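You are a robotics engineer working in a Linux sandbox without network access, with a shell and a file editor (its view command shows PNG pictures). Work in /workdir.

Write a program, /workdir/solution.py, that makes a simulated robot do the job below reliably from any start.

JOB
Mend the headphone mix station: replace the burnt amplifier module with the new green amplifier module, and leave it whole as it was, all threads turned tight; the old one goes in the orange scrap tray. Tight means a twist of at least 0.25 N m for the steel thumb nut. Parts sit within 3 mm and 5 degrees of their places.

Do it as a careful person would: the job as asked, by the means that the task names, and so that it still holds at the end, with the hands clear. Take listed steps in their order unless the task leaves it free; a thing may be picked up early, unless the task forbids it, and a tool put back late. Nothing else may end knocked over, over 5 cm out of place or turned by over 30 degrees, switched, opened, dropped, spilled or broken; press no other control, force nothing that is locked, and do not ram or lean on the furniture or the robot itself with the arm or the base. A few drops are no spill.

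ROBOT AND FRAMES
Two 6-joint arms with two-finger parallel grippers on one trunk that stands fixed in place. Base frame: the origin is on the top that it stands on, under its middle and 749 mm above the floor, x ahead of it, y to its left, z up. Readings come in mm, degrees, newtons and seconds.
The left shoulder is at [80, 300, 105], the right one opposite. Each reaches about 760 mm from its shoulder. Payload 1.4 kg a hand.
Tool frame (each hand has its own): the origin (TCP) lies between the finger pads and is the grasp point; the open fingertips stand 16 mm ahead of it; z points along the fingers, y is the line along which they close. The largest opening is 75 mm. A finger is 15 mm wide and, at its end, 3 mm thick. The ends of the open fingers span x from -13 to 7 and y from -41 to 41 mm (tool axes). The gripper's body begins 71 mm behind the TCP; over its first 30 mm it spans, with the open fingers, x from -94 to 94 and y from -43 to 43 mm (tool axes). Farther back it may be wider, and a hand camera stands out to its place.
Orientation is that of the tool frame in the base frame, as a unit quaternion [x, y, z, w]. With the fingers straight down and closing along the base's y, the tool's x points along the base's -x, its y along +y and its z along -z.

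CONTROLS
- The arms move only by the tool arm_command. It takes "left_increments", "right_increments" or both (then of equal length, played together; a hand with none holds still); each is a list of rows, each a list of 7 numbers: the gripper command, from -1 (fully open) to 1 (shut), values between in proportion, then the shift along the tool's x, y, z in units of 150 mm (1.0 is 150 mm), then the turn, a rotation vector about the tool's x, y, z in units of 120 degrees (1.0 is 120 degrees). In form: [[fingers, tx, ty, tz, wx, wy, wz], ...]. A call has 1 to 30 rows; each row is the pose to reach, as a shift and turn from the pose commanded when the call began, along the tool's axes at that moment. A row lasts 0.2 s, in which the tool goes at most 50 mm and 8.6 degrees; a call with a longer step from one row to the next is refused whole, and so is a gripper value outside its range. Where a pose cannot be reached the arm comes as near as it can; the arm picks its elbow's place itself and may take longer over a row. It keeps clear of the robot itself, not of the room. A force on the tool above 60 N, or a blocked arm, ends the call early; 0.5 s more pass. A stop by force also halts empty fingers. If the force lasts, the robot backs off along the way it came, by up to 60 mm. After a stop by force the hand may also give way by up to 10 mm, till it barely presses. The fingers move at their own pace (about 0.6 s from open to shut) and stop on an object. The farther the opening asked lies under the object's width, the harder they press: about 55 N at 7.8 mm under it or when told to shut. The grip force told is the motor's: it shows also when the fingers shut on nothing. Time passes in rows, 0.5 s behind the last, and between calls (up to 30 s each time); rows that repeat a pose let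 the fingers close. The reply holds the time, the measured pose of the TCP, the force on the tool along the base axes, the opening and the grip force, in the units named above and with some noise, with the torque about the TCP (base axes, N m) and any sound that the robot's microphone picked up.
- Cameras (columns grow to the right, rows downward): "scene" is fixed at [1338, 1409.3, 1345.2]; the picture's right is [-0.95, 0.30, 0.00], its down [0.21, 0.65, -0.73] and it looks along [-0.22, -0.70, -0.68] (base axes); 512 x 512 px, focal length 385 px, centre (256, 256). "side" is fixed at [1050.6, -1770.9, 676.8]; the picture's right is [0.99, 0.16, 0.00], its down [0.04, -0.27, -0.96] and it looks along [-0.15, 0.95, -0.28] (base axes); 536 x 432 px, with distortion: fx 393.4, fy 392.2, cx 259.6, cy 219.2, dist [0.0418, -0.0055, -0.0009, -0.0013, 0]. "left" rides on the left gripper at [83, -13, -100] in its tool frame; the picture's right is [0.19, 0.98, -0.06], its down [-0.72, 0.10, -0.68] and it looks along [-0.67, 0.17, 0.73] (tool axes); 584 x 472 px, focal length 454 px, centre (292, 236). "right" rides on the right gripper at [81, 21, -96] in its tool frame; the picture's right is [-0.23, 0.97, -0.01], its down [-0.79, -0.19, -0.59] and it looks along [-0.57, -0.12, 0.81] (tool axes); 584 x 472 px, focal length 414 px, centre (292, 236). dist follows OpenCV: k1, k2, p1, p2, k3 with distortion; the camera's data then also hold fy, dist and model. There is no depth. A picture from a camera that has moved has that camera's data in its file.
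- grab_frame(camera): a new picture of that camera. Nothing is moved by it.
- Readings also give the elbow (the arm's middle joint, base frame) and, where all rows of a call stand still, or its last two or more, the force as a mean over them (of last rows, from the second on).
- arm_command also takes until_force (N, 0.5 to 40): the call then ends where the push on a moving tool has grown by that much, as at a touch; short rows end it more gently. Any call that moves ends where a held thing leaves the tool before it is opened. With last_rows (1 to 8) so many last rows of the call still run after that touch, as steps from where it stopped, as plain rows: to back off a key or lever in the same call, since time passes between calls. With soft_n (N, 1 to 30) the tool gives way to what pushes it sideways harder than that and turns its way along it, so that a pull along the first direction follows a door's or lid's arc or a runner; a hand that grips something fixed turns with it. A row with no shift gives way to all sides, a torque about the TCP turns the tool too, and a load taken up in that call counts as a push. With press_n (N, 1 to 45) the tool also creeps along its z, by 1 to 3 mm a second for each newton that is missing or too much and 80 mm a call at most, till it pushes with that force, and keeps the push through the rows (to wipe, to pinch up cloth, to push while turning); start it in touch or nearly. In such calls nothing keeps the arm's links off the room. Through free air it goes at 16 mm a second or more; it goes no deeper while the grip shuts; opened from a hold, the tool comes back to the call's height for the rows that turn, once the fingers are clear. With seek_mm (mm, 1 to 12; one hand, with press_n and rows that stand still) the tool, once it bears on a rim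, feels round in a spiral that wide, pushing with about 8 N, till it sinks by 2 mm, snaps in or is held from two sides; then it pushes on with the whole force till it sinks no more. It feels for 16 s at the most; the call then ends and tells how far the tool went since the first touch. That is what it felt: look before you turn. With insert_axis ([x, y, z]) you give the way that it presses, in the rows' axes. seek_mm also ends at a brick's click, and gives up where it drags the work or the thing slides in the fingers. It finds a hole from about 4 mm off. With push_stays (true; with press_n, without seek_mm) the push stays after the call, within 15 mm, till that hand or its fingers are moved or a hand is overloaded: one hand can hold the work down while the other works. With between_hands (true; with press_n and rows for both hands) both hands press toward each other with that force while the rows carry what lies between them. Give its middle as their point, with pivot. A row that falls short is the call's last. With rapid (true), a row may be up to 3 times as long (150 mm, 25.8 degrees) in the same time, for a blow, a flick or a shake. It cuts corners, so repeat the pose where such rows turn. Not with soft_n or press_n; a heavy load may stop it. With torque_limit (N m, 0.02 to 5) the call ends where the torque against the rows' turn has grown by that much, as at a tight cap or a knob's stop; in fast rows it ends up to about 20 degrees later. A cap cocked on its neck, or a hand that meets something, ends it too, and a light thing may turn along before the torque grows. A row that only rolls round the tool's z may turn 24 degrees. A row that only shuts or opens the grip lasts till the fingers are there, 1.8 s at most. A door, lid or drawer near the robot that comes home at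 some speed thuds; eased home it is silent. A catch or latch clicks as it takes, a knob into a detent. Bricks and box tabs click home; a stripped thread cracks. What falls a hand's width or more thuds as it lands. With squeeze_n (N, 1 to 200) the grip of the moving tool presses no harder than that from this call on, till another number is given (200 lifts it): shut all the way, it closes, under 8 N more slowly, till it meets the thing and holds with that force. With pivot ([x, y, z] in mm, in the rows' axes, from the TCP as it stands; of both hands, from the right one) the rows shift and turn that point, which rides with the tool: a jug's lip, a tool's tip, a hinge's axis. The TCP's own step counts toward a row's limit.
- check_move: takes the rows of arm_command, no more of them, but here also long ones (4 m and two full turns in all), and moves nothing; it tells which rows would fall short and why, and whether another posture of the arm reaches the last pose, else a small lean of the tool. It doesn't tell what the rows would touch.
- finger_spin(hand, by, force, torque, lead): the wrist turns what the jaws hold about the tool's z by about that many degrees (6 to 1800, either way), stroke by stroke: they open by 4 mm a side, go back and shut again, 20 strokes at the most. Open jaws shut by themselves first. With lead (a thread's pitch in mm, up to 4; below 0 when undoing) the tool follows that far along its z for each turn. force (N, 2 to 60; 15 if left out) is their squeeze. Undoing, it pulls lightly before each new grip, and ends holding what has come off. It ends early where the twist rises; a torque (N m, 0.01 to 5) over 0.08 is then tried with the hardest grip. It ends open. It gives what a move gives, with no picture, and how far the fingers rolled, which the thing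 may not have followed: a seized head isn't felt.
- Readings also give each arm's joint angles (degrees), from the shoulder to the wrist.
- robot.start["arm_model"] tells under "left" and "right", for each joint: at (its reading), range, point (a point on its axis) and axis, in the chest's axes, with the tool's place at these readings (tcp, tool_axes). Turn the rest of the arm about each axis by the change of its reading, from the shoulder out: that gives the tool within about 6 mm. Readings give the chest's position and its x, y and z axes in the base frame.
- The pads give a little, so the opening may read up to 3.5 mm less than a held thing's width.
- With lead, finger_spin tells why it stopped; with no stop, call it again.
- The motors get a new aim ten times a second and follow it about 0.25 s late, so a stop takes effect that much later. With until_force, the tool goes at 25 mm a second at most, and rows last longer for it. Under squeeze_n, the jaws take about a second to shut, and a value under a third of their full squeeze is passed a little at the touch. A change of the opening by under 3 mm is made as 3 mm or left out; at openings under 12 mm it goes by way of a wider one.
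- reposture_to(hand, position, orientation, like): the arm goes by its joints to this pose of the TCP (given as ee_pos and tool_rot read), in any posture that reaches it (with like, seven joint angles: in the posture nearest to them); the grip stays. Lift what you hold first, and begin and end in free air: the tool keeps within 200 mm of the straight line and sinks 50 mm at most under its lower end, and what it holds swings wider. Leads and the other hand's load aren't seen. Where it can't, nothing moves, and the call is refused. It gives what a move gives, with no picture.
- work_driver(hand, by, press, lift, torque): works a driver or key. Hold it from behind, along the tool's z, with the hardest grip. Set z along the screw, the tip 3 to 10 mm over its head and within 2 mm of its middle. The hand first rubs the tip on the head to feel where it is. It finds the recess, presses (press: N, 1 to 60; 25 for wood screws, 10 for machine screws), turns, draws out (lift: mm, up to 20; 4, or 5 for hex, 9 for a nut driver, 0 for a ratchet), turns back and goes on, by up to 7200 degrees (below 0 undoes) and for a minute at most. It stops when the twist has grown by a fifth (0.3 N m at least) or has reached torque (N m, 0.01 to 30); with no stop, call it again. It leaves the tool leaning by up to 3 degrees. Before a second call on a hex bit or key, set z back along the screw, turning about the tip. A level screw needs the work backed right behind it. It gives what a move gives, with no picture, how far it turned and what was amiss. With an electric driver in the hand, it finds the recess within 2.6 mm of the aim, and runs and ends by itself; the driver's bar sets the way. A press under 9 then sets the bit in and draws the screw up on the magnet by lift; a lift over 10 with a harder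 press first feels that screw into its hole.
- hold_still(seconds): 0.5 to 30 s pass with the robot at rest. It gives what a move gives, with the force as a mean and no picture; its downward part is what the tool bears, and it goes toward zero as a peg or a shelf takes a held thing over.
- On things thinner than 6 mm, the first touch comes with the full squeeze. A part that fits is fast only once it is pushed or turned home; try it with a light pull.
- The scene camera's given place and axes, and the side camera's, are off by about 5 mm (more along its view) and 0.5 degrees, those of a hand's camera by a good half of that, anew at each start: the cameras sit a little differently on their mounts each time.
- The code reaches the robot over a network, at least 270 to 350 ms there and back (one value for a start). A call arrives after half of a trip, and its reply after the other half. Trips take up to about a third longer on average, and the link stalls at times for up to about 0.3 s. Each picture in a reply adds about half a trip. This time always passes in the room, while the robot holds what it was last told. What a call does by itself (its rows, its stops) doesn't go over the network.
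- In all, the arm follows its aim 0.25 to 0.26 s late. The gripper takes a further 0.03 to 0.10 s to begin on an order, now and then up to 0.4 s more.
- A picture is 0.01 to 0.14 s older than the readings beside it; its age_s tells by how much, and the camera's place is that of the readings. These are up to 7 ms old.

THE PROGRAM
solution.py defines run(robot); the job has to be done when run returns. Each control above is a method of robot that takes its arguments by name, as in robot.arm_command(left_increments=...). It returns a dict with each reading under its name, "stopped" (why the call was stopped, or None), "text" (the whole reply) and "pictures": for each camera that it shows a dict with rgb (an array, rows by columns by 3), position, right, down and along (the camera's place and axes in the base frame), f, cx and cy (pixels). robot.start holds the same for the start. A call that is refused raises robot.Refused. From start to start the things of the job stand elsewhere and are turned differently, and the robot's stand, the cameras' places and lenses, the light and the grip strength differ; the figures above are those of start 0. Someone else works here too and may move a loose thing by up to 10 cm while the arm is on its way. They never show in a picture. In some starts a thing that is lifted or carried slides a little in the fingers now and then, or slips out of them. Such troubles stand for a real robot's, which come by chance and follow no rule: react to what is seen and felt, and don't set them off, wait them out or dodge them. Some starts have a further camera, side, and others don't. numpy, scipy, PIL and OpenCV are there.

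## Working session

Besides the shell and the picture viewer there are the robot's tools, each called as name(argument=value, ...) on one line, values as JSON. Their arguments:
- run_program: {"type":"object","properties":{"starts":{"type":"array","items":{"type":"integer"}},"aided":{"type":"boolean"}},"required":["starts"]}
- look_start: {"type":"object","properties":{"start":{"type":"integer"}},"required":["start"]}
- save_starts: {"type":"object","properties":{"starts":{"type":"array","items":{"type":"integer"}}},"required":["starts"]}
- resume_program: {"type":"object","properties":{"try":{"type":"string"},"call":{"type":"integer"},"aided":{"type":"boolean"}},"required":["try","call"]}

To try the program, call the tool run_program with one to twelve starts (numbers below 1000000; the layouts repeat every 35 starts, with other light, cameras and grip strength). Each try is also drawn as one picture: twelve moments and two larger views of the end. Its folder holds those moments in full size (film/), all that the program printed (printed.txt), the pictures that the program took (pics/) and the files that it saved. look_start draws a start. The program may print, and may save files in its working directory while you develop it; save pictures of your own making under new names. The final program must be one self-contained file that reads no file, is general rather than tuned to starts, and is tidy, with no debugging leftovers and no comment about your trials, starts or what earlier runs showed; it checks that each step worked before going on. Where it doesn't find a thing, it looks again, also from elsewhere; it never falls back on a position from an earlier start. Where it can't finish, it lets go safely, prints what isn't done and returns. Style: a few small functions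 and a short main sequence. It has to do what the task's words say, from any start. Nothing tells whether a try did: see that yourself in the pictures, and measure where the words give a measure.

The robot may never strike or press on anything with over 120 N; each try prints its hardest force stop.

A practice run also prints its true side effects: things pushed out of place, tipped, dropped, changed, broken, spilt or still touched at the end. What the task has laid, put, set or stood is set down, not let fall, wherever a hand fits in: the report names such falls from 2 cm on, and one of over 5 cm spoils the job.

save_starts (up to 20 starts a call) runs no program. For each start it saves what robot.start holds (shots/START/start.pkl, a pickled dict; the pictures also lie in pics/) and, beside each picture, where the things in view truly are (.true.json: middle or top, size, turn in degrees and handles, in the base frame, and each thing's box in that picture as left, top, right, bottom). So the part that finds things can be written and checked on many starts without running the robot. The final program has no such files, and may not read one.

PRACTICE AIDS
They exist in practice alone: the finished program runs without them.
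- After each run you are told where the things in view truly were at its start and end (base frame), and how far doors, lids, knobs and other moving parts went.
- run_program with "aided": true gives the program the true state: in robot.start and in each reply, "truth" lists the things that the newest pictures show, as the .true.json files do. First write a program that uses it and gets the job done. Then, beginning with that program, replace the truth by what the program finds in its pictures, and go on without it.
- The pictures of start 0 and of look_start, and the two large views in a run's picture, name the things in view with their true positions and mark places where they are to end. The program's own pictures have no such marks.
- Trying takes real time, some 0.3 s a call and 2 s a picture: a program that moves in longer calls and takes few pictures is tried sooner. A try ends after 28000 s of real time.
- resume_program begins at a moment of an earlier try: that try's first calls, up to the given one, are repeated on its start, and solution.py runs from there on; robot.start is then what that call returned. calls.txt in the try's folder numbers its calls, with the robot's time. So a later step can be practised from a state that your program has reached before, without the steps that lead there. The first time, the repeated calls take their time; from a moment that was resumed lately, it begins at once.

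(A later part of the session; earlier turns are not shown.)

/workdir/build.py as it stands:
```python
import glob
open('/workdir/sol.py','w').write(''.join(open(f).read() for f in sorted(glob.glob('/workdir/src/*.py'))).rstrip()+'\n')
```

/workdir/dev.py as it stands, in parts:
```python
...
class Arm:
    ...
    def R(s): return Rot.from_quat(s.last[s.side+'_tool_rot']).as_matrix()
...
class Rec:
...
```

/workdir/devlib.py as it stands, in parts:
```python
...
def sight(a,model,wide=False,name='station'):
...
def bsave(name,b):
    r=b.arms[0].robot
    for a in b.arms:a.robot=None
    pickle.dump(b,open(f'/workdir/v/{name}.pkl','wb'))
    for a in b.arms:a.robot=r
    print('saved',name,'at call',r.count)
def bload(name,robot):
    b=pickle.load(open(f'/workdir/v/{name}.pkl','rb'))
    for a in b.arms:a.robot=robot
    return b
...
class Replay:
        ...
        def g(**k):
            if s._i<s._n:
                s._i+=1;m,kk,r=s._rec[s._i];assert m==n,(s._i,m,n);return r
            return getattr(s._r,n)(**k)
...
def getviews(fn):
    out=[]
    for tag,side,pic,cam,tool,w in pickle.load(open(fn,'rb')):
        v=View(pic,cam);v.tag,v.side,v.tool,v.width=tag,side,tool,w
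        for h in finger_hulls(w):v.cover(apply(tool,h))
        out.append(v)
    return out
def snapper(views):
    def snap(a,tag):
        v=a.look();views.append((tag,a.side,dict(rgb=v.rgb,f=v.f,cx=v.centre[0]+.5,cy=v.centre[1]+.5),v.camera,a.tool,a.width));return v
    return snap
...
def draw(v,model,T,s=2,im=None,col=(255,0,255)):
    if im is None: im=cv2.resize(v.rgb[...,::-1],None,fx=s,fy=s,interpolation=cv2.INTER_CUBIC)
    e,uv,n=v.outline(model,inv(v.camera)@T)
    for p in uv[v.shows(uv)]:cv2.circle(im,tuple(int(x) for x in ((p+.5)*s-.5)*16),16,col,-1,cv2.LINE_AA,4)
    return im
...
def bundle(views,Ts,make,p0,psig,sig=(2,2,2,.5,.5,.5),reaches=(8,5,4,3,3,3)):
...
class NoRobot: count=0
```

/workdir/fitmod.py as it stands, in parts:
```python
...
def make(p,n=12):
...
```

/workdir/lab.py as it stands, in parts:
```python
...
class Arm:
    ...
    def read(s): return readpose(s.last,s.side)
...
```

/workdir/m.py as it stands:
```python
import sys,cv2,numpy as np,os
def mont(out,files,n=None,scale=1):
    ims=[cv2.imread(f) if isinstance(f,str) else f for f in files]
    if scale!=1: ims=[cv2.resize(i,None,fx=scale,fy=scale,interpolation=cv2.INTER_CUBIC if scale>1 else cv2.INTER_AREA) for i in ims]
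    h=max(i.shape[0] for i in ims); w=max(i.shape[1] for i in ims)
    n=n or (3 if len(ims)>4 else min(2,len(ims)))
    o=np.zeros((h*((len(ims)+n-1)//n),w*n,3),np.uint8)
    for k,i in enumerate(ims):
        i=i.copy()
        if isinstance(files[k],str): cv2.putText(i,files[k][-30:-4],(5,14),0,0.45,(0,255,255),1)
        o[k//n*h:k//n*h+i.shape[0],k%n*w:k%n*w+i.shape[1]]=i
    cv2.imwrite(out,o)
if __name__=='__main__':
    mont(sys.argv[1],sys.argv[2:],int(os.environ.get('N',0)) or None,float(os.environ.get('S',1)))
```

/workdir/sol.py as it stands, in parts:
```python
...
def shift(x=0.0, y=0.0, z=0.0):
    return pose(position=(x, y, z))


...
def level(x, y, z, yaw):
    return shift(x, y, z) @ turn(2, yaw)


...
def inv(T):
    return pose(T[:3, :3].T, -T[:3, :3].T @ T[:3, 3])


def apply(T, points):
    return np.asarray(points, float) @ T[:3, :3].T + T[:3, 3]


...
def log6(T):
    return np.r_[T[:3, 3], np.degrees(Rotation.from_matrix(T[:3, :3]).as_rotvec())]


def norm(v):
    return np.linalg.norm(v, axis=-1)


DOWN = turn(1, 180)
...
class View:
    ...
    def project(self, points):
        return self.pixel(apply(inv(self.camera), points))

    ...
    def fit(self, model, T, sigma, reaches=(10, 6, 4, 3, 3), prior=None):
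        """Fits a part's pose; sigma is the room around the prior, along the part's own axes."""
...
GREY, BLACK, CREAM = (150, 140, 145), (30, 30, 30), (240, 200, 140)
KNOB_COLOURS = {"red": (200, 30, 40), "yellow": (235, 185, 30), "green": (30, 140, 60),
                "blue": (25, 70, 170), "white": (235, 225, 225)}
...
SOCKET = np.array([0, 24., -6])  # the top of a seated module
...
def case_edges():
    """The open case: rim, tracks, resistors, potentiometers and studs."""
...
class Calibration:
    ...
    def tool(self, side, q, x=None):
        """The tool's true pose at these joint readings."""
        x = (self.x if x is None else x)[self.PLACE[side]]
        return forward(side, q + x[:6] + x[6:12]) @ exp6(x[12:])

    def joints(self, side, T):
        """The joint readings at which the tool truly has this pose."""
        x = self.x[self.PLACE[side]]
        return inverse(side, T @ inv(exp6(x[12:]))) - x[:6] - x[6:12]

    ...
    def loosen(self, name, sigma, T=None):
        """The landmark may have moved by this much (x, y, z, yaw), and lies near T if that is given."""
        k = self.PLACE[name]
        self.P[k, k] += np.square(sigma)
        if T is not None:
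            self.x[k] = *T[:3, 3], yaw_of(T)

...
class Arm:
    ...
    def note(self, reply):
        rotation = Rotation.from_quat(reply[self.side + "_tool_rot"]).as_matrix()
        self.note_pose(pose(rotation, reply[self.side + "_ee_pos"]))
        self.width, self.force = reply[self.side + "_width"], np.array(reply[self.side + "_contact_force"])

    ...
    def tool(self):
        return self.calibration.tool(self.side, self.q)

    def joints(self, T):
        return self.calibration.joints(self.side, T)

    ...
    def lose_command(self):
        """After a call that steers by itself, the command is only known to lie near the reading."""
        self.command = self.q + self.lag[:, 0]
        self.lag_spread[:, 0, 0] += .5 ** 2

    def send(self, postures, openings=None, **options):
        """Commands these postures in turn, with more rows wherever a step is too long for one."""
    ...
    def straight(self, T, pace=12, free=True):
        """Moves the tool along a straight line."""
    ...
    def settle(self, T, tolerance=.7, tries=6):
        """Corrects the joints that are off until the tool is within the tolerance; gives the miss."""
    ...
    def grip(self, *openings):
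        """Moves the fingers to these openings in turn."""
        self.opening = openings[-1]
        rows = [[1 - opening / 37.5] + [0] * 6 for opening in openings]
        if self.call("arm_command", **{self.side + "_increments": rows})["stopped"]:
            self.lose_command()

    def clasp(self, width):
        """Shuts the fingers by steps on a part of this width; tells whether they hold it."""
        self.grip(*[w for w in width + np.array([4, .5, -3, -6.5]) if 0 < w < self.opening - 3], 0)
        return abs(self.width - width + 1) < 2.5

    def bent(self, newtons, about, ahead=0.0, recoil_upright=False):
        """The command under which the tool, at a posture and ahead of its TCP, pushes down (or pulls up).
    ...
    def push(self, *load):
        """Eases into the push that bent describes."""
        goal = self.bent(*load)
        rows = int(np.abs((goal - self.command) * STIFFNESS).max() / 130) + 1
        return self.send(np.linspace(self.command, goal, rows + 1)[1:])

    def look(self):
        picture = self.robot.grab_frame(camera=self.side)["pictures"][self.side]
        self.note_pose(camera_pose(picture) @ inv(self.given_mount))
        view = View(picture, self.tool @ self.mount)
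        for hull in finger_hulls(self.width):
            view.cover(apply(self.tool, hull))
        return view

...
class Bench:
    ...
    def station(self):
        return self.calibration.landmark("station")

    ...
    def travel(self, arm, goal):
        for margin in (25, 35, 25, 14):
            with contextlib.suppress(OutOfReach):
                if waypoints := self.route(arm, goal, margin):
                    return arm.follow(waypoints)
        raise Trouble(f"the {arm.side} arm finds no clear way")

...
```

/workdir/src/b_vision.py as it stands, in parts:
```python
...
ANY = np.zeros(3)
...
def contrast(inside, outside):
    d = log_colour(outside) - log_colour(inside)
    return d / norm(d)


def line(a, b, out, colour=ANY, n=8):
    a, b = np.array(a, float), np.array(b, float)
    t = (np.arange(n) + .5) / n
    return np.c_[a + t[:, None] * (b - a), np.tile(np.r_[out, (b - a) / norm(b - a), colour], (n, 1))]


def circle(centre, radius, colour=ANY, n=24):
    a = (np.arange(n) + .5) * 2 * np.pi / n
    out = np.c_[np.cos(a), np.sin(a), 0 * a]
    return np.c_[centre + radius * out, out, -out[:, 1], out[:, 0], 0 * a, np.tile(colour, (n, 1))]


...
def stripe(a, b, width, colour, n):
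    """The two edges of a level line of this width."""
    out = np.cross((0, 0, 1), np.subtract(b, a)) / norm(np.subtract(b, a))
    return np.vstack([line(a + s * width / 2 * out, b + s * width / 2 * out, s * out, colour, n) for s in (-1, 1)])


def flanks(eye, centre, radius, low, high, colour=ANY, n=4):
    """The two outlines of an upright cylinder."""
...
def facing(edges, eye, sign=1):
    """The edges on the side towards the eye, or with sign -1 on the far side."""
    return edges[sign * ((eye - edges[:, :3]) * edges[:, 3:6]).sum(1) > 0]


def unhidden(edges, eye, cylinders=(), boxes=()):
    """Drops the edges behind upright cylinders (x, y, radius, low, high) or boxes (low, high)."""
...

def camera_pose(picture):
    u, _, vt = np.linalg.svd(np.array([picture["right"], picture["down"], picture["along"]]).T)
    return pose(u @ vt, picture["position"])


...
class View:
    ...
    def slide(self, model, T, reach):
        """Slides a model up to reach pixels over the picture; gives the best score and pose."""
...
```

View /workdir/v/o.png

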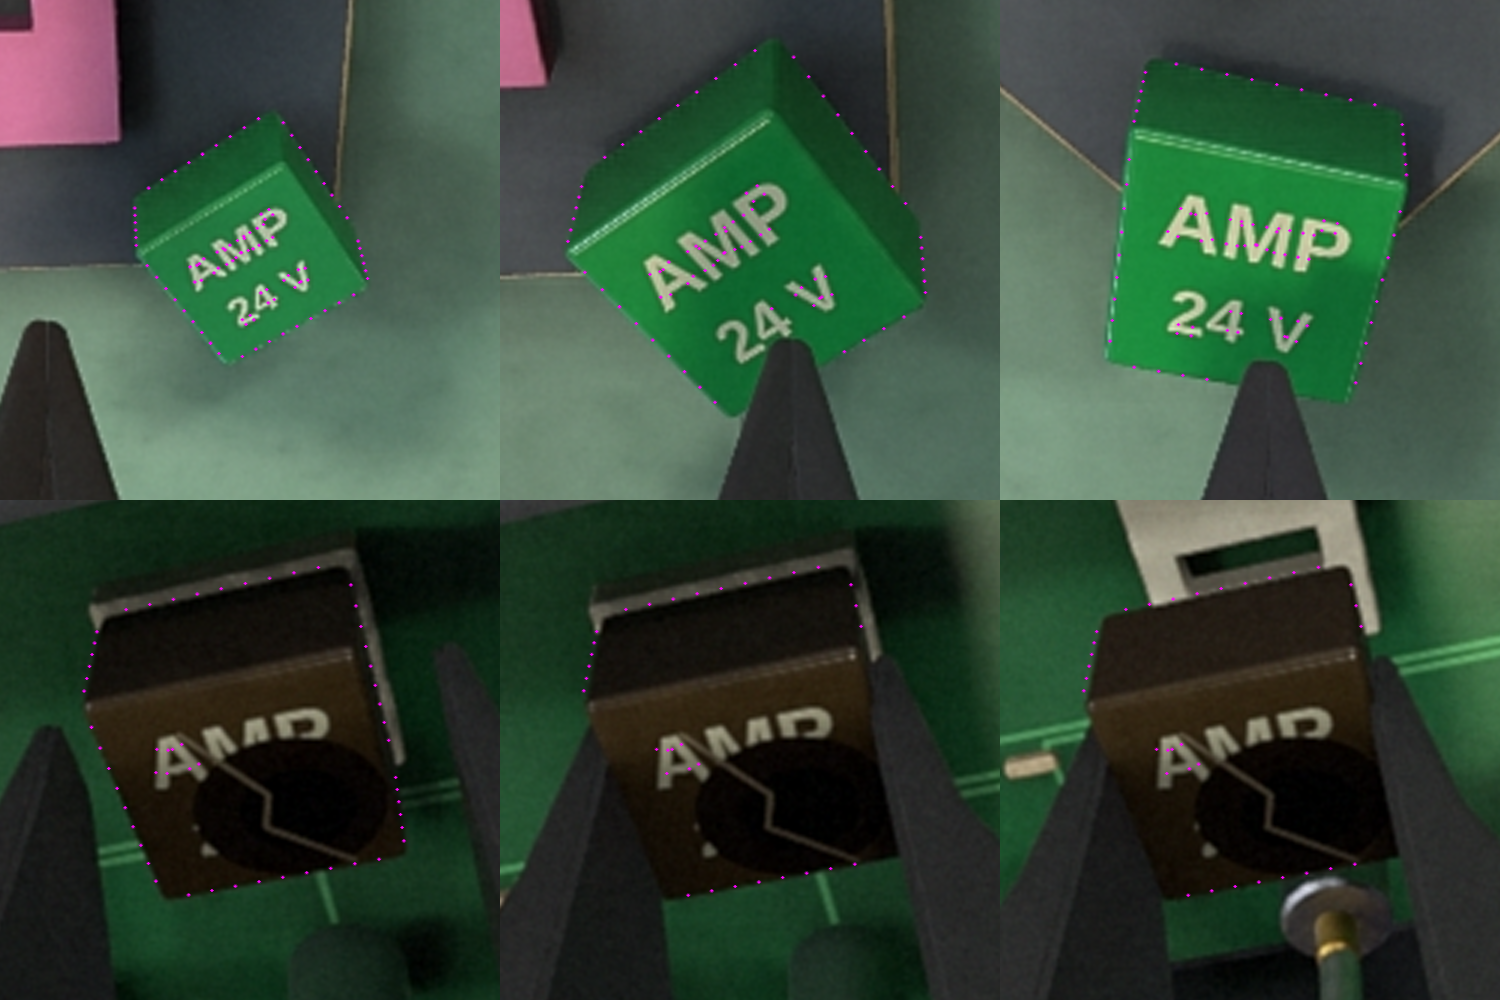

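```bash
cd /workdir && cat > solution.py <<'E'
import sys,os; sys.path.insert(0,'/workdir')
from devlib import *
import fitmod
def run(robot):
    robot=Rec(robot);robot.count=512;b=bload('modout',robot);L,R=b.arms;views=[];snap=snapper(views)
    b.calibration.loosen('station',[2,2,.2,1]);M=case_edges();MM=fitmod.make([29.3,18,14.7,1,0,.3,1.22,29.4],2)
    S=sight(R,M);v=R.look();m=v.fit(MM,R.tool@inv(b.tmp)@shift(*SOCKET),[3,3,3,.5,.5,.5]);g=inv(m.T)@R.tool;print(m.share,log6(g@DOWN))
    G=lambda x,y,z:b.station@shift(*SOCKET)@shift(x,y,z)@g
    def pr(t,r=None):
        T=inv(b.station@shift(*SOCKET))@R.tool@inv(g);print(t,log6(T),R.force,*[l for l in (r['text'].split('\n') if r else []) if 'heard' in l])
    for x,y in ((0,0),(0,1),(0,-1),(0,2),(0,-2),(2,0),(0,3.5)):
        R.straight(G(x,y,9));sight(R,M);R.settle(G(x,y,8),.5);pr((x,y))
        q=R.joints(G(x,y,6));r=R.push(3,q,20);pr('  3N',r)
        q=R.joints(G(x,y,1));r=R.push(4,q,20);pr('  +4N',r)
        R.straight(G(x,y,12),free=False)
        if (inv(G(0,0,0))@R.tool)[2,3]>-5: pr('stuck');break
E
```

```text
(no output)
```

resume_program(try="runs/031_start0", call=512)

```text
start 0: the program ran to its end; ended at 1104 s after 49 calls; force stops 0; side effects: mix burnt is still touched; picture: runs/032_start0/film.png
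truly, at the start (base frame, mm): mix station case middle [244.0, -215.0, 20.0], turned 85.0 degrees; mix station faceplate middle [244.0, -215.0, 42.0], turned 85.0 degrees; green amplifier module middle [336.0, 318.0, 12.0], turned 138.0 degrees; steel thumb nut middle [203.0, -298.0, 41.0], turned 85.0 degrees; steel thumb nut middle [218.0, -127.0, 41.0], turned 85.0 degrees; red level knob middle [269.0, -302.0, 46.0], turned 85.0 degrees; yellow level knob middle [273.0, -260.0, 46.0], turned 85.0 degrees; green level knob middle [276.0, -218.0, 46.0], turned 85.0 degrees; blue level knob middle [280.0, -176.0, 46.0], turned 85.0 degrees; white level knob middle [283.0, -134.0, 46.0], turned 85.0 degrees; orange scrap tray top [218.0, 227.0, 4.0], turned -89.0 degrees; grey spares board middle [255.0, 248.0, -1.0], turned 105.0 degrees; orange scrap tray middle [218.0, 227.0, 11.0], turned -89.0 degrees; blue album cassette middle [237.0, -356.0, -272.0], turned -172.0 degrees; black stylus scale middle [275.0, 219.0, -296.0], turned 98.0 degrees; pink polishing cloth middle [95.0, -600.0, 9.0], its own corners [[110.0, -711.0, -8.0], [89.0, -618.0, -9.0], [3.0, -545.0, -9.0], [192.0, -581.0, -9.0]], 32% lying open
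truly, at the end (base frame, mm): mix station case middle [242.0, -217.0, 20.0], turned 87.0 degrees; mix station faceplate middle [289.0, -435.0, 2.0], turned 2.0 degrees; green amplifier module middle [336.0, 318.0, 12.0], turned 138.0 degrees; steel thumb nut middle [222.0, -388.0, 6.0], turned -42.0 degrees; steel thumb nut middle [352.0, -79.0, -2.0], turned 165.0 degrees; red level knob middle [414.0, -293.0, 2.0], turned 91.0 degrees; yellow level knob middle [413.0, -339.0, 2.0], turned -178.0 degrees; green level knob middle [416.0, -389.0, 2.0], turned -178.0 degrees; blue level knob middle [411.0, -239.0, 2.0], turned 168.0 degrees; white level knob middle [408.0, -188.0, 2.0], turned 122.0 degrees; burnt amplifier module middle [213.0, -216.0, 27.0], turned 87.0 degrees; orange scrap tray top [218.0, 227.0, 4.0], turned -89.0 degrees; grey spares board middle [255.0, 248.0, -1.0], turned 105.0 degrees; orange scrap tray middle [218.0, 227.0, 11.0], turned -89.0 degrees; blue album cassette middle [237.0, -356.0, -272.0], turned -172.0 degrees; silver record weight middle [288.0, -116.0, -288.0], turned 95.0 degrees
1.0 [ -0.28   0.07   4.46   0.07   0.01 -89.97]
(0, 0) [-0.29  0.3   7.95  0.05  0.11 -0.09] [-2.6 -0.1 -1.1]
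  3N [-0.27 -0.03  5.47  0.04  0.21 -0.09] [1.8 2.2 4.1]
  +4N [ 0.13  0.15  3.35 -0.08  0.09  0.02] [2.2 0.2 9.4]
(0, 1) [-0.15  0.53  8.26 -0.03  0.03 -0.19] [2.1 1.  0.3]
  3N [-0.04  0.67  5.26 -0.27  0.01 -0.07] [ 1.1 -0.1  3.3]
  +4N [-0.31  0.54  3.57 -0.38  0.   -0.07] [-0.7 -0.5  8. ]
(0, -1) [-0.42 -0.77  8.77 -0.25  0.02  0.02] [-1.   1.4  0.8]
  3N [-1.35  1.31  4.63  0.53  0.5   0.03] [1.2 1.1 3.6]
  +4N [-1.24  1.42  4.15  0.64  0.5   0.02] [-0.4 -1.3  9.8]
(0, 2) [ 0.33  1.92  8.33  0.09  0.05 -0.05] [0.1 0.4 0.6]
  3N [-0.12  2.14  4.29  0.08  0.04 -0.05] [-0.4  0.9  3.1]
  +4N [0.03 2.63 3.71 0.07 0.15 0.07] [ 0.  -1.3 10.7]
(0, -2) [ 0.23 -1.75  7.83  0.03 -0.1   0.15] [0.9 1.4 1.5]
  3N [-0.34 -1.9   5.44  0.03 -0.11  0.14] [0.2 0.7 2.1]
  +4N [-0.39 -1.73  3.36  0.02  0.    0.14] [0.9 2.3 8. ]
(2, 0) [ 2.04  0.4   8.23  0.04 -0.09  0.06] [-1.9 -1.2  1.1]
  3N [ 0.1   0.78  4.13 -0.08  0.23 -0.15] [-0.4  0.5  4.2]
  +4N [ 0.27  1.09  3.74 -0.08  0.34 -0.03] [-1.4 -2.7  9.9]
(0, 3.5) [-0.38  3.62  8.21  0.09  0.05 -0.07] [1.7 0.5 1.3]
  3N [-1.89  3.47  4.59  0.08  0.37 -0.17] [-0.3  0.9  3.4]
  +4N [-1.6   3.57  4.08 -0.04  0.37 -0.16] [ 1.1 -0.7  9.9]
```

```bash
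cd /workdir && python - <<'E'
s=open('solution.py').read()
s=s[:s.index("    for x,y in")]+'''    def vis():
        v=R.look();S=v.fit(M,b.station,[10,10,10,5,5,5],(12,8,6,4,3,3));m=v.fit(MM,R.tool@inv(g),[3,3,3,2,2,2]);print('     vis',log6(inv(S.T@shift(*SOCKET))@m.T),'inhand',log6(g@inv(R.tool)@m.T))
    for x,y in ((0,1),):
        R.straight(G(x,y,9));sight(R,M);R.settle(G(x,y,8),.5);pr((x,y));vis()
        r=R.send([R.command]*2,press_n=15,seek_mm=5);pr('seek',r);print(r['text'][:1500]);vis()
        if (inv(G(0,0,0))@R.tool)[2,3]>-1:
            q=R.joints(G(0,0,0))
            for f in (15,20,25,30,35,40):
                r=R.push(f,q,20);pr(f,r)
                if 'click' in r['text']:break
            R.push(0,q);pr('off');vis()
'''
open('solution.py','w').write(s)
E
```

```text
(no output)
```

resume_program(try="runs/031_start0", call=512)

```text
start 0: the program ran to its end; ended at 1081 s after 12 calls; force stops 0; side effects: mix burnt is still touched; picture: runs/033_start0/film.png
truly, at the start (base frame, mm): mix station case middle [244.0, -215.0, 20.0], turned 85.0 degrees; mix station faceplate middle [244.0, -215.0, 42.0], turned 85.0 degrees; green amplifier module middle [336.0, 318.0, 12.0], turned 138.0 degrees; steel thumb nut middle [203.0, -298.0, 41.0], turned 85.0 degrees; steel thumb nut middle [218.0, -127.0, 41.0], turned 85.0 degrees; red level knob middle [269.0, -302.0, 46.0], turned 85.0 degrees; yellow level knob middle [273.0, -260.0, 46.0], turned 85.0 degrees; green level knob middle [276.0, -218.0, 46.0], turned 85.0 degrees; blue level knob middle [280.0, -176.0, 46.0], turned 85.0 degrees; white level knob middle [283.0, -134.0, 46.0], turned 85.0 degrees; orange scrap tray top [218.0, 227.0, 4.0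], turned -89.0 degrees; grey spares board middle [255.0, 248.0, -1.0], turned 105.0 degrees; orange scrap tray middle [218.0, 227.0, 11.0], turned -89.0 degrees; blue album cassette middle [237.0, -356.0, -272.0], turned -172.0 degrees; black stylus scale middle [275.0, 219.0, -296.0], turned 98.0 degrees; pink polishing cloth middle [95.0, -600.0, 9.0], its own corners [[110.0, -711.0, -8.0], [89.0, -618.0, -9.0], [3.0, -545.0, -9.0], [192.0, -581.0, -9.0]], 32% lying open
truly, at the end (base frame, mm): mix station case middle [242.0, -217.0, 20.0], turned 87.0 degrees; mix station faceplate middle [289.0, -435.0, 2.0], turned 2.0 degrees; green amplifier module middle [336.0, 318.0, 12.0], turned 138.0 degrees; steel thumb nut middle [222.0, -388.0, 6.0], turned -42.0 degrees; steel thumb nut middle [352.0, -79.0, -2.0], turned 165.0 degrees; red level knob middle [414.0, -293.0, 2.0], turned 91.0 degrees; yellow level knob middle [413.0, -339.0, 2.0], turned -178.0 degrees; green level knob middle [416.0, -389.0, 2.0], turned -178.0 degrees; blue level knob middle [411.0, -239.0, 2.0], turned 168.0 degrees; white level knob middle [408.0, -188.0, 2.0], turned 122.0 degrees; burnt amplifier module middle [213.0, -217.0, 21.0], turned 88.0 degrees; orange scrap tray top [218.0, 227.0, 4.0], turned -89.0 degrees; grey spares board middle [255.0, 248.0, -1.0], turned 105.0 degrees; orange scrap tray middle [218.0, 227.0, 11.0], turned -89.0 degrees; blue album cassette middle [237.0, -356.0, -272.0], turned -172.0 degrees; silver record weight middle [288.0, -116.0, -288.0], turned 95.0 degrees
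1.0 [ -0.26   0.1    4.52   0.04   0.02 -89.95]
(0, 1) [ 0.02  1.39  7.84  0.04 -0.02 -0.31] [-0.5  0.3  1.7]
     vis [-0.14  0.42  7.93 -0.21  0.14 -0.33] inhand [-0.03 -0.05 -0.18 -0.09  0.03  0.  ]
seek [-0.36  3.75  4.47  1.55  2.31  0.41] [-2.1 -2.   9.9]
t: 1080.3
left_ee_pos: [248.8, 351.6, 206.8]
left_tool_rot: [-0.125, 0.957, 0.043, 0.26]
left_contact_force: [2.2, -0.6, 2.1]
left_mean force: [1.53, -0.36, 1.72]
left_torque: [0.01, -0.03, -0.06]
left_width: 0.0
left_gripper_force: 41.9
left_joint angles: [-14.3, -31.4, 0.0, 110.4, 70.5, 91.2, 0.2]
left_elbow: [-53.8, 270.9, 330.0]
right_ee_pos: [211.9, -210.6, 37.8]
right_tool_rot: [0.012, 1.0, -0.005, 0.002]
right_contact_force: [-2.1, -2.0, 9.9]
right_mean force: [0.62, -1.6, 10.17]
right_torque: [-0.02, -0.12, 0.0]
right_width: 29.1
right_gripper_force: 54.0
right_joint angles: [24.7, -9.0, 0.0, 133.1, 56.0, 90.6, 26.1]
right_elbow: [40.1, -309.2, 366.0]
right joints allow a turn about the tool's z of: [90.0, -160.0]
the right tool went since the first touch: [0.6, 1.2, 0.3]
chest position: [0.0, 0.1, 105.0]
chest axes: [[1.0, 0.0, 0.0001], [0.0, 1.0, -0.0001], [-0.0001, 0.0001, 1.0]]
     vis [-0.97  3.52  5.    1.25  2.46  0.7 ] inhand [-0.13 -0.29 -0.45 -0.36 -0.14  0.12]
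```

```bash
cd /workdir && python - <<'E'
s=open('solution.py').read()
s=s[:s.index("    def vis")].replace("[29.3,18,14.7,1,0,.3,","[29.3,18.6,14.7,1,0,.5,")+'''    def vis(t):
        v=R.look();S=v.fit(M,b.station,[10,10,10,5,5,5],(12,8,6,4,3,3));m=v.fit(MM,R.tool@inv(g),[3,3,3,2,2,2])
        e=log6(inv(S.T@shift(*SOCKET))@R.tool@inv(g));print(t,'vis',e,'inhand',log6(g@inv(R.tool)@m.T)[:3],R.force);return e
    for x,y in ((0,0),):
        R.straight(G(x,y,8));sight(R,M)
        for k in range(6):
            R.settle(G(x,y,7.5),.4,1);sight(R,M);e=vis('hover')
            if norm(e[:2]-(x,y))<.4:break
        R.straight(G(x,y,3),free=False);vis('touch')
        q=R.q
        for f in (3,6,10,15,20,25,30,35,40):
            r=R.push(f,q,20);e=vis(f)
            if 'heard' in r['text']:print([l for l in r['text'].split('\\n') if 'heard' in l]);break
        R.push(0,R.joints(G(0,0,0)));vis('off')
'''
open('solution.py','w').write(s)
E
```

```text
(no output)
```

resume_program(try="runs/031_start0", call=512)

```text
start 0: the program ran to its end; ended at 1086 s after 44 calls; force stops 0; side effects: mix burnt is still touched; picture: runs/034_start0/film.png
truly, at the start (base frame, mm): mix station case middle [244.0, -215.0, 20.0], turned 85.0 degrees; mix station faceplate middle [244.0, -215.0, 42.0], turned 85.0 degrees; green amplifier module middle [336.0, 318.0, 12.0], turned 138.0 degrees; steel thumb nut middle [203.0, -298.0, 41.0], turned 85.0 degrees; steel thumb nut middle [218.0, -127.0, 41.0], turned 85.0 degrees; red level knob middle [269.0, -302.0, 46.0], turned 85.0 degrees; yellow level knob middle [273.0, -260.0, 46.0], turned 85.0 degrees; green level knob middle [276.0, -218.0, 46.0], turned 85.0 degrees; blue level knob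 middle [280.0, -176.0, 46.0], turned 85.0 degrees; white level knob middle [283.0, -134.0, 46.0], turned 85.0 degrees; orange scrap tray top [218.0, 227.0, 4.0], turned -89.0 degrees; grey spares board middle [255.0, 248.0, -1.0], turned 105.0 degrees; orange scrap tray middle [218.0, 227.0, 11.0], turned -89.0 degrees; blue album cassette middle [237.0, -356.0, -272.0], turned -172.0 degrees; black stylus scale middle [275.0, 219.0, -296.0], turned 98.0 degrees; pink polishing cloth middle [95.0, -600.0, 9.0], its own corners [[110.0, -711.0, -8.0], [89.0, -618.0, -9.0], [3.0, -545.0, -9.0], [192.0, -581.0, -9.0]], 32% lying open
truly, at the end (base frame, mm): mix station case middle [242.0, -217.0, 20.0], turned 87.0 degrees; mix station faceplate middle [289.0, -435.0, 2.0], turned 2.0 degrees; green amplifier module middle [336.0, 318.0, 12.0], turned 138.0 degrees; steel thumb nut middle [222.0, -388.0, 6.0], turned -42.0 degrees; steel thumb nut middle [352.0, -79.0, -2.0], turned 165.0 degrees; red level knob middle [414.0, -293.0, 2.0], turned 91.0 degrees; yellow level knob middle [413.0, -339.0, 2.0], turned -178.0 degrees; green level knob middle [416.0, -389.0, 2.0], turned -178.0 degrees; blue level knob middle [411.0, -239.0, 2.0], turned 168.0 degrees; white level knob middle [408.0, -188.0, 2.0], turned 122.0 degrees; burnt amplifier module middle [218.0, -215.0, 16.0], turned 87.0 degrees; orange scrap tray top [218.0, 227.0, 4.0], turned -89.0 degrees; grey spares board middle [255.0, 248.0, -1.0], turned 105.0 degrees; orange scrap tray middle [218.0, 227.0, 11.0], turned -89.0 degrees; blue album cassette middle [237.0, -356.0, -272.0], turned -172.0 degrees; silver record weight middle [288.0, -116.0, -288.0], turned 95.0 degrees
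1.0 [ -0.06   0.66   5.1    0.01   0.04 -89.96]
hover vis [ 0.49  0.76  7.11  0.07  0.08 -0.16] inhand [ 0.07  0.12 -0.01] [2.4 1.1 0.4]
hover vis [0.28 0.7  7.13 0.07 0.09 0.06] inhand [ 0.03  0.05 -0.09] [-2.1 -0.7 -1.9]
hover vis [0.32 0.71 7.14 0.07 0.09 0.  ] inhand [ 0.01  0.03 -0.11] [-1.1  0.7 -0.9]
hover vis [ 0.17  0.65  7.15  0.07  0.06 -0.01] inhand [ 0.06  0.11 -0.02] [-1.2  0.4 -1.5]
hover vis [ 0.2   0.64  7.13  0.06  0.08 -0.03] inhand [ 0.05  0.09 -0.03] [-0.5  0.2 -2.1]
hover vis [ 0.09  0.42  7.26  0.06  0.04 -0.06] inhand [ 0.03  0.05 -0.06] [-1.3 -0.2 -1.9]
touch vis [ 0.24 -0.5   5.53 -0.23 -0.07  0.09] inhand [0.24 0.4  0.25] [ 0.  -0.4  3.7]
3 vis [ 0.23 -0.47  5.1  -0.25 -0.08  0.07] inhand [0.17 0.3  0.15] [-1.1  0.4  1.7]
6 vis [ 0.12 -0.44  4.16 -0.28 -0.12  0.09] inhand [ 0.04  0.1  -0.04] [1.  0.3 6.9]
10 vis [ 0.13 -0.44  3.82 -0.3  -0.09  0.06] inhand [ 0.04  0.07 -0.06] [1.5 0.2 8.8]
15 vis [ 0.05 -0.46  2.6  -0.28 -0.07  0.07] inhand [-0.01 -0.01 -0.14] [ 0.3  0.1 11.5]
20 vis [ 0.   -0.44  0.49 -0.33 -0.01  0.  ] inhand [-0.03 -0.04 -0.15] [ 0.3  1.2 13.2]
25 vis [-0.09 -0.56 -0.42 -0.08  0.13  0.01] inhand [-0.02 -0.01 -0.09] [ 1.5  0.1 19.8]
30 vis [-0.07 -0.57 -0.46 -0.08  0.14  0.02] inhand [-0.03  0.   -0.08] [ 0.3  0.7 21.9]
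35 vis [ 0.43  4.62  2.34  4.17  0.61 -0.18] inhand [-0.01  0.   -0.07] [ 0.8  1.8 27.8]
40 vis [ 1.26  0.98 -4.55  0.89  2.92 -1.18] inhand [-0.02 -0.02 -0.08] [ 1.4  0.1 32.7]
off vis [-0.1  -0.55 -0.49 -0.1   0.11  0.05] inhand [-0.02 -0.05 -0.12] [ 2.5 -0.2  0.6]
```

```bash
cd /workdir && cat > solution.py <<'E'
import sys,os; sys.path.insert(0,'/workdir')
from devlib import *
def run(robot):
    robot=Rec(robot);robot.count=556;b=bload('modout',robot);L,R=b.arms;views=[];snap=snapper(views)
    for a in b.arms:a.note(robot.start)
    R.lose_command();R.grip(44);R.load=None;R.straight(shift(z=45)@R.tool);M=case_edges();b.calibration.loosen('station',[2,2,.2,1]);sight(R,M)
    for name,yaws in (('white',(0,70)),('blue',(-50,)),('red',(20,)),('yellow',(0,)),('green',(-30,50)),('n1',(0,80))):
        P=b.things[name][0][:3,3]
        for yaw in yaws:
            G=lambda z:level(P[0],P[1],b.table+z,yaw)@DOWN
            b.travel(R,R.joints(G(55)));R.settle(G(52),3);snap(R,name)
        R.straight(G(21));snap(R,name)
        if name in('green','n1','white'):
            R.clasp(24 if name=='n1' else 20.6);print(R.width);snap(R,name);R.straight(G(45));snap(R,name);R.straight(G(16),free=False);R.send([R.bent(0,R.q)]);R.grip(44)
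        R.straight(G(55))
    for yaw in(0,-70):
        b.travel(R,R.joints(level(212,-393,b.table+55,yaw)@DOWN));snap(R,'n0')
    bsave('modin',b);pickle.dump(views,open('/workdir/v/views_small.pkl','wb'))
E
```

```text
(no output)
```

resume_program(try="runs/034_start0", call=556)

```text
start 0: the program ran to its end; ended at 1190 s after 66 calls; force stops 0; side effects: none; picture: runs/035_start0/film.png
truly, at the start (base frame, mm): mix station case middle [244.0, -215.0, 20.0], turned 85.0 degrees; mix station faceplate middle [244.0, -215.0, 42.0], turned 85.0 degrees; green amplifier module middle [336.0, 318.0, 12.0], turned 138.0 degrees; steel thumb nut middle [203.0, -298.0, 41.0], turned 85.0 degrees; steel thumb nut middle [218.0, -127.0, 41.0], turned 85.0 degrees; red level knob middle [269.0, -302.0, 46.0], turned 85.0 degrees; yellow level knob middle [273.0, -260.0, 46.0], turned 85.0 degrees; green level knob middle [276.0, -218.0, 46.0], turned 85.0 degrees; blue level knob middle [280.0, -176.0, 46.0], turned 85.0 degrees; white level knob middle [283.0, -134.0, 46.0], turned 85.0 degrees; orange scrap tray top [218.0, 227.0, 4.0], turned -89.0 degrees; grey spares board middle [255.0, 248.0, -1.0], turned 105.0 degrees; orange scrap tray middle [218.0, 227.0, 11.0], turned -89.0 degrees; blue album cassette middle [237.0, -356.0, -272.0], turned -172.0 degrees; black stylus scale middle [275.0, 219.0, -296.0], turned 98.0 degrees; pink polishing cloth middle [95.0, -600.0, 9.0], its own corners [[110.0, -711.0, -8.0], [89.0, -618.0, -9.0], [3.0, -545.0, -9.0], [192.0, -581.0, -9.0]], 32% lying open
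truly, at the end (base frame, mm): mix station case middle [242.0, -217.0, 20.0], turned 87.0 degrees; mix station faceplate middle [289.0, -435.0, 2.0], turned 2.0 degrees; green amplifier module middle [336.0, 318.0, 12.0], turned 138.0 degrees; steel thumb nut middle [222.0, -388.0, 6.0], turned -42.0 degrees; steel thumb nut middle [353.0, -76.0, -2.0], turned 171.0 degrees; red level knob middle [414.0, -293.0, 2.0], turned 91.0 degrees; yellow level knob middle [413.0, -339.0, 2.0], turned -178.0 degrees; green level knob middle [416.0, -389.0, 2.0], turned -177.0 degrees; blue level knob middle [411.0, -239.0, 2.0], turned 168.0 degrees; white level knob middle [411.0, -187.0, 2.0], turned 122.0 degrees; burnt amplifier module middle [218.0, -215.0, 16.0], turned 87.0 degrees; orange scrap tray top [218.0, 227.0, 4.0], turned -89.0 degrees; grey spares board middle [255.0, 248.0, -1.0], turned 105.0 degrees; orange scrap tray middle [218.0, 227.0, 11.0], turned -89.0 degrees; pink polishing cloth middle [95.0, -600.0, 9.0], its own corners [[110.0, -711.0, -8.0], [89.0, -618.0, -9.0], [3.0, -545.0, -9.0], [192.0, -581.0, -9.0]], 32% lying open; blue album cassette middle [237.0, -356.0, -272.0], turned -172.0 degrees
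19.3
19.3
23.0
saved modin at call 622
```

```bash
cd /workdir && cat > t2.py <<'E'
from devlib import *
from m import mont
V=getviews('v/views_small.pkl');b=bload('modin',NoRobot())
ims=[]
for i,v in enumerate(V):
    P=b.things[v.tag][0][:3,3] if v.tag!='n0' else np.array([212,-393,5])
    c=v.project([P])[0].astype(int).clip(70,400)
    im=cv2.resize(v.rgb[c[1]-70:c[1]+70,c[0]-70:c[0]+70,::-1],None,fx=2.2,fy=2.2,interpolation=cv2.INTER_CUBIC);cv2.putText(im,str(i),(5,20),0,.6,(0,255,255),2);ims.append(im)
mont('v/o.png',ims,6)
E
python t2.py
```

```text
(no output)
```

View /workdir/v/o.png

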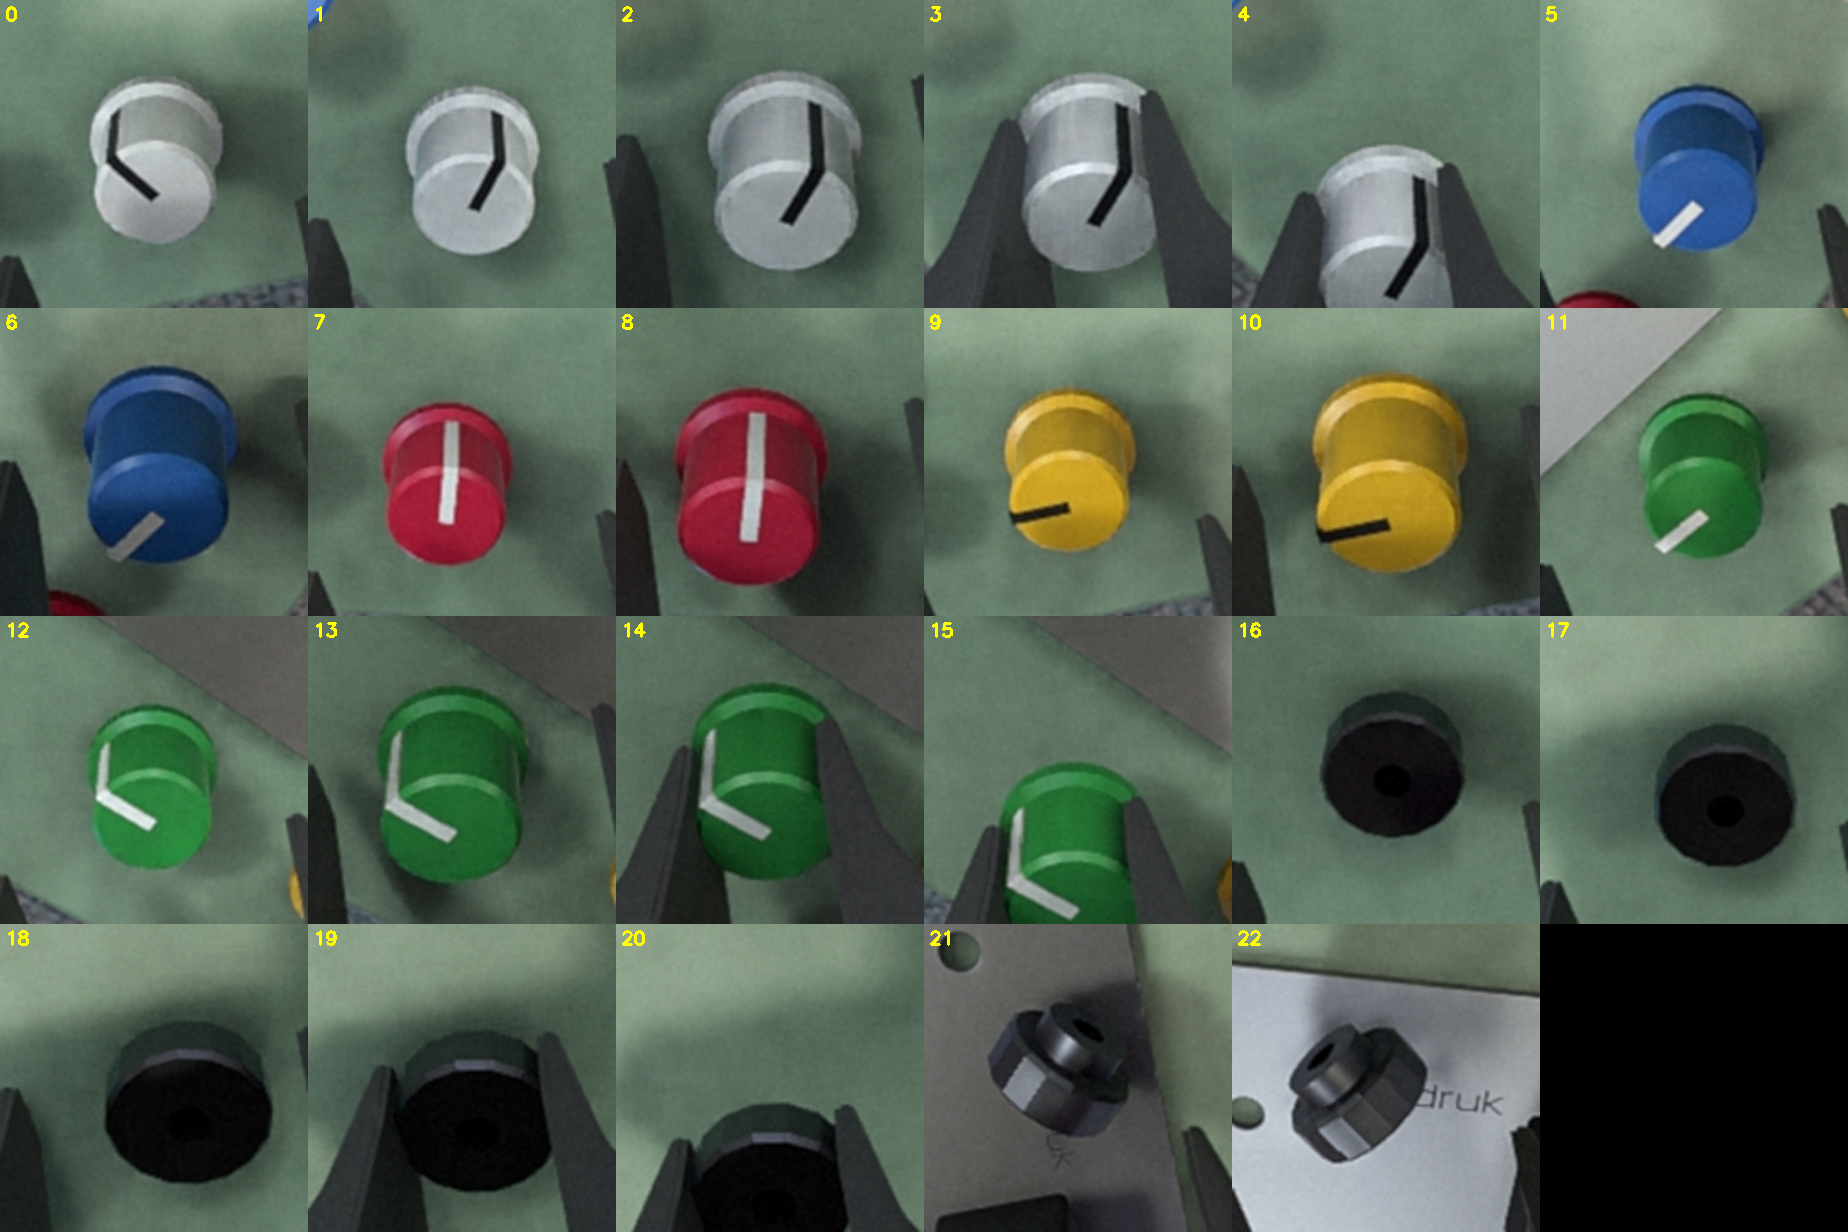

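```bash
cd /workdir && python - <<'E'
s=open('src/b_vision.py').read()
s=s.replace('''def camera_pose(''','''def turned(eye, profile, colour=ANY):
    """The outline of a part that is turned about z; its profile is (radius, height) from the bottom up."""
    corners = np.array([(0, profile[0][1]), *profile, (0, profile[-1][1])])
    normals = np.diff(corners, axis=0)[:, ::-1] * (1, -1)
    edges = [flanks(eye, np.zeros(3), r, low + .5, high - .5, colour, int((high - low) / 2))
             for (r, low), (same, high) in itertools.pairwise(profile) if r == same and high - low > 3]
    for (r, z), faces in zip(profile, itertools.pairwise(normals / norm(normals)[:, None])):
        ring = circle((0, 0, z), r, colour, 32)
        lit = np.c_[((eye - ring[:, :3]) * ring[:, 3:6]).sum(1), np.full(32, eye[2] - z)] @ np.transpose(faces) > 0
        ring[:, 3:6] = ring[:, 3:6] * sum(faces)[0] + (0, 0, sum(faces)[1])
        edges.append(ring[lit[:, 0] != lit[:, 1]])
    return np.vstack(edges)


def camera_pose(''')
open('src/b_vision.py','w').write(s)
E
python build.py; cat > fitsmall.py <<'E'
from devlib import *
from m import mont
V=getviews('v/views_small.pkl');b=bload('modin',NoRobot())
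def mk(p,name):
    r0,z1,z2,r,z3,r4,H,w,y0,y1,zp,zs=p
    col=KNOB_COLOURS[name];pc=contrast((20,20,20) if name in('yellow','white') else (230,230,230),col)
    oc=ANY if name=='white' else contrast(col,GREY)*(0,1,1);oc=oc/(norm(oc)+1e-9)
    prof=[(r0,0),(r0,z1),(r,z2),(r,z3),(r4,H)]
    top=np.vstack([stripe((0,y0+.5,zp),(0,y1-.5,zp),w,pc,6),line((-.6,y0,zp),(.6,y0,zp),(0,-1,0),pc,2)])
    side=np.vstack([line((s*w/2,y1,zs),(s*w/2,y1,20),(s,0,0),pc,7) for s in(-1,1)])
    def model(eye):
        e=[turned(eye,prof,oc)]+[top]*int(eye[2]>35)+[side]*int(eye[1]-10>.5*abs(eye[0]))
        return unhidden(np.vstack(e),eye,[(0,0,9.8,0,21),(0,0,11.2,0,2)])
    return model
def mn(p):
    rc,z1,ri,z2,R,z3,H,rh=p
    prof=[(rc,0),(rc,z1),(ri,z1),(R,z2),(R,z3),(ri,H)]
    def model(eye):
        e=[turned(eye,prof,contrast(BLACK,GREY)),circle((0,0,H*(eye[2]>7)),rh,contrast((5,5,5),BLACK),10)]
        e.append(facing(circle((0,0,H),ri,contrast((5,5,5),BLACK),32),eye))
        return unhidden(np.vstack(e),eye,[(0,0,11.3,6.5,14.5),(0,0,6.5,.5,7)])
    return model
pk=[11.5,2,3.5,10,21,9,22,2,0,10.3,22.2,6];pn=[7,6,11,7,11.9,14,15,3]
def crop(v,M,T):
    c=(v.project(apply(T,[(0,0,10)]))[0]*3).astype(int).clip(150,2000);return draw(v,M,T,3)[c[1]-150:c[1]+150,c[0]-150:c[0]+150]
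YAW=dict(red=91,yellow=-178,green=-178,blue=168,white=122,n1=0)
if __name__=='__main__':
  ims=[]
  for name in YAW:
    W=[v for v in V if v.tag==name];W=W[:4];P=b.things[name][0][:3,3];T=level(P[0],P[1],b.table,YAW[name]-1);Ts=[]
    make=(lambda p:mk(p,name)) if name!='n1' else mn;p0=pk if name!='n1' else pn
    for v in W:
        m=v.fit(make(p0),v.slide(make(p0),T,40)[1],[10,10,10,.5,.5,10],(8,5,4,3,3));Ts.append(m.T);print(name,round(m.share,2),m.count,log6(inv(T)@m.T),np.sqrt(np.diag(np.linalg.inv(m.information))))
    p,Ts=bundle(W,Ts,make,p0,[1,.01,.01,.01,1,1,.01,1,1,1,1,.01] if name!='n1' else [.01,.01,1,1,.01,1,.01,1],(5,5,5,.5,.5,5),(4,3,3,3))
    ims+=[crop(v,make(p0),T) for v,T in zip(W,Ts)]
  mont('v/o.png',ims,6)
E
python fitsmall.py
```

```text
red 0.73 64 [-3.13  0.56  6.19 -0.02  0.18  0.07] [0.13 0.45 0.78 0.48 0.37 0.85]
red 0.77 68 [-3.2   0.55  4.19  0.07  0.06 -0.21] [0.12 0.38 0.5  0.48 0.36 0.78]
p [11.99  2.    3.5  10.   19.81  8.28 22.    2.47  0.17 10.31 22.    6.  ] 
sd [0.12 0.01 0.01 0.01 0.38 0.3  0.01 0.1  0.57 0.91 0.72 0.01] 
share [0.85 0.83]
yellow 0.69 50 [ 2.83  1.15  4.88  0.06 -0.01  0.71] [0.45 0.2  0.85 0.43 0.46 1.73]
yellow 0.71 51 [ 2.35 -0.74  3.67  0.05  0.01  0.48] [0.35 0.16 0.5  0.41 0.46 1.63]
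p [12.08  2.    3.5  10.   19.67  8.26 22.    2.13 -0.13 10.3  21.26  6.  ] 
sd [0.12 0.01 0.01 0.01 0.36 0.3  0.01 0.17 0.19 1.   0.35 0.01] 
share [0.79 0.77]
green 0.74 56 [ 0.19 -2.15  5.5  -0.07  0.05 -0.11] [0.32 0.33 0.75 0.43 0.44 1.94]
green 0.66 49 [1.29 1.33 7.06 0.14 0.03 1.3 ] [0.38 0.29 0.78 0.44 0.46 2.09]
green 0.73 64 [ 1.14  3.04  5.1   0.14  0.17 -2.06] [0.31 0.24 0.49 0.4  0.42 1.33]
green 0.94 32 [ 1.72  2.38  4.73  0.13  0.09 -3.62] [0.41 0.31 0.66 0.47 0.45 1.93]
p [12.17  2.    3.5  10.   20.24  8.48 22.    2.66 -0.18 10.51 21.57  6.  ] 
sd [0.1  0.01 0.01 0.01 0.31 0.28 0.01 0.11 0.16 0.16 0.27 0.01] 
share [0.85 0.82 0.76 1.  ]
blue 0.74 53 [ 1.3  -2.04  7.58  0.07 -0.03 -1.06] [0.28 0.34 0.75 0.44 0.43 2.  ]
blue 0.62 45 [ 2.12 -3.58  4.41 -0.07  0.11 -0.58] [0.25 0.29 0.49 0.44 0.44 2.26]
p [12.1   2.    3.5  10.   20.32  8.43 22.    2.64 -0.18 10.3  21.52  6.  ] 
sd [0.12 0.01 0.01 0.01 0.33 0.39 0.01 0.16 0.27 1.   0.4  0.01] 
share [0.81 0.81]
white 0.67 59 [ 0.32  0.78  2.51 -0.06  0.25 -3.18] [0.42 0.39 0.9  0.44 0.42 1.08]
white 0.84 74 [ 0.85  2.2   6.97 -0.18  0.18  0.4 ] [0.21 0.38 0.68 0.44 0.36 0.74]
white 0.82 72 [ 1.28  2.25  5.02 -0.1   0.16  0.36] [0.18 0.33 0.47 0.43 0.34 0.66]
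white 1.0 42 [ 1.15  2.22  5.18 -0.06  0.06  0.25] [0.26 0.46 0.66 0.46 0.38 1.16]
p [11.95  2.    3.5  10.   19.68  8.3  22.    2.05  0.07 10.49 21.16  6.  ] 
sd [0.1  0.01 0.01 0.01 0.32 0.23 0.01 0.08 0.25 0.27 0.35 0.01] 
share [0.75 0.89 0.88 1.  ]
n1 0.89 56 [-9.36  3.41 11.12  0.1  -0.04 -0.01] [ 0.41  0.16  0.7   0.46  0.45 10.  ]
n1 0.89 55 [-6.61 -1.84 12.22  0.09 -0.04 -0.  ] [ 0.21  0.42  0.73  0.45  0.46 10.  ]
n1 0.79 55 [-6.57 -3.1   9.5   0.1  -0.1  -0.18] [0.24 0.54 0.73 0.42 0.45 9.87]
n1 0.83 35 [-4.06 -3.69 11.09 -0.19  0.03 -3.2 ] [0.49 1.32 1.73 0.45 0.48 7.82]
p [ 7.    6.   11.2   6.44 11.9  13.98 15.    3.09] 
sd [0.01 0.01 0.09 0.24 0.01 0.22 0.01 0.06] 
share [0.9  0.92 0.81 0.83]
```

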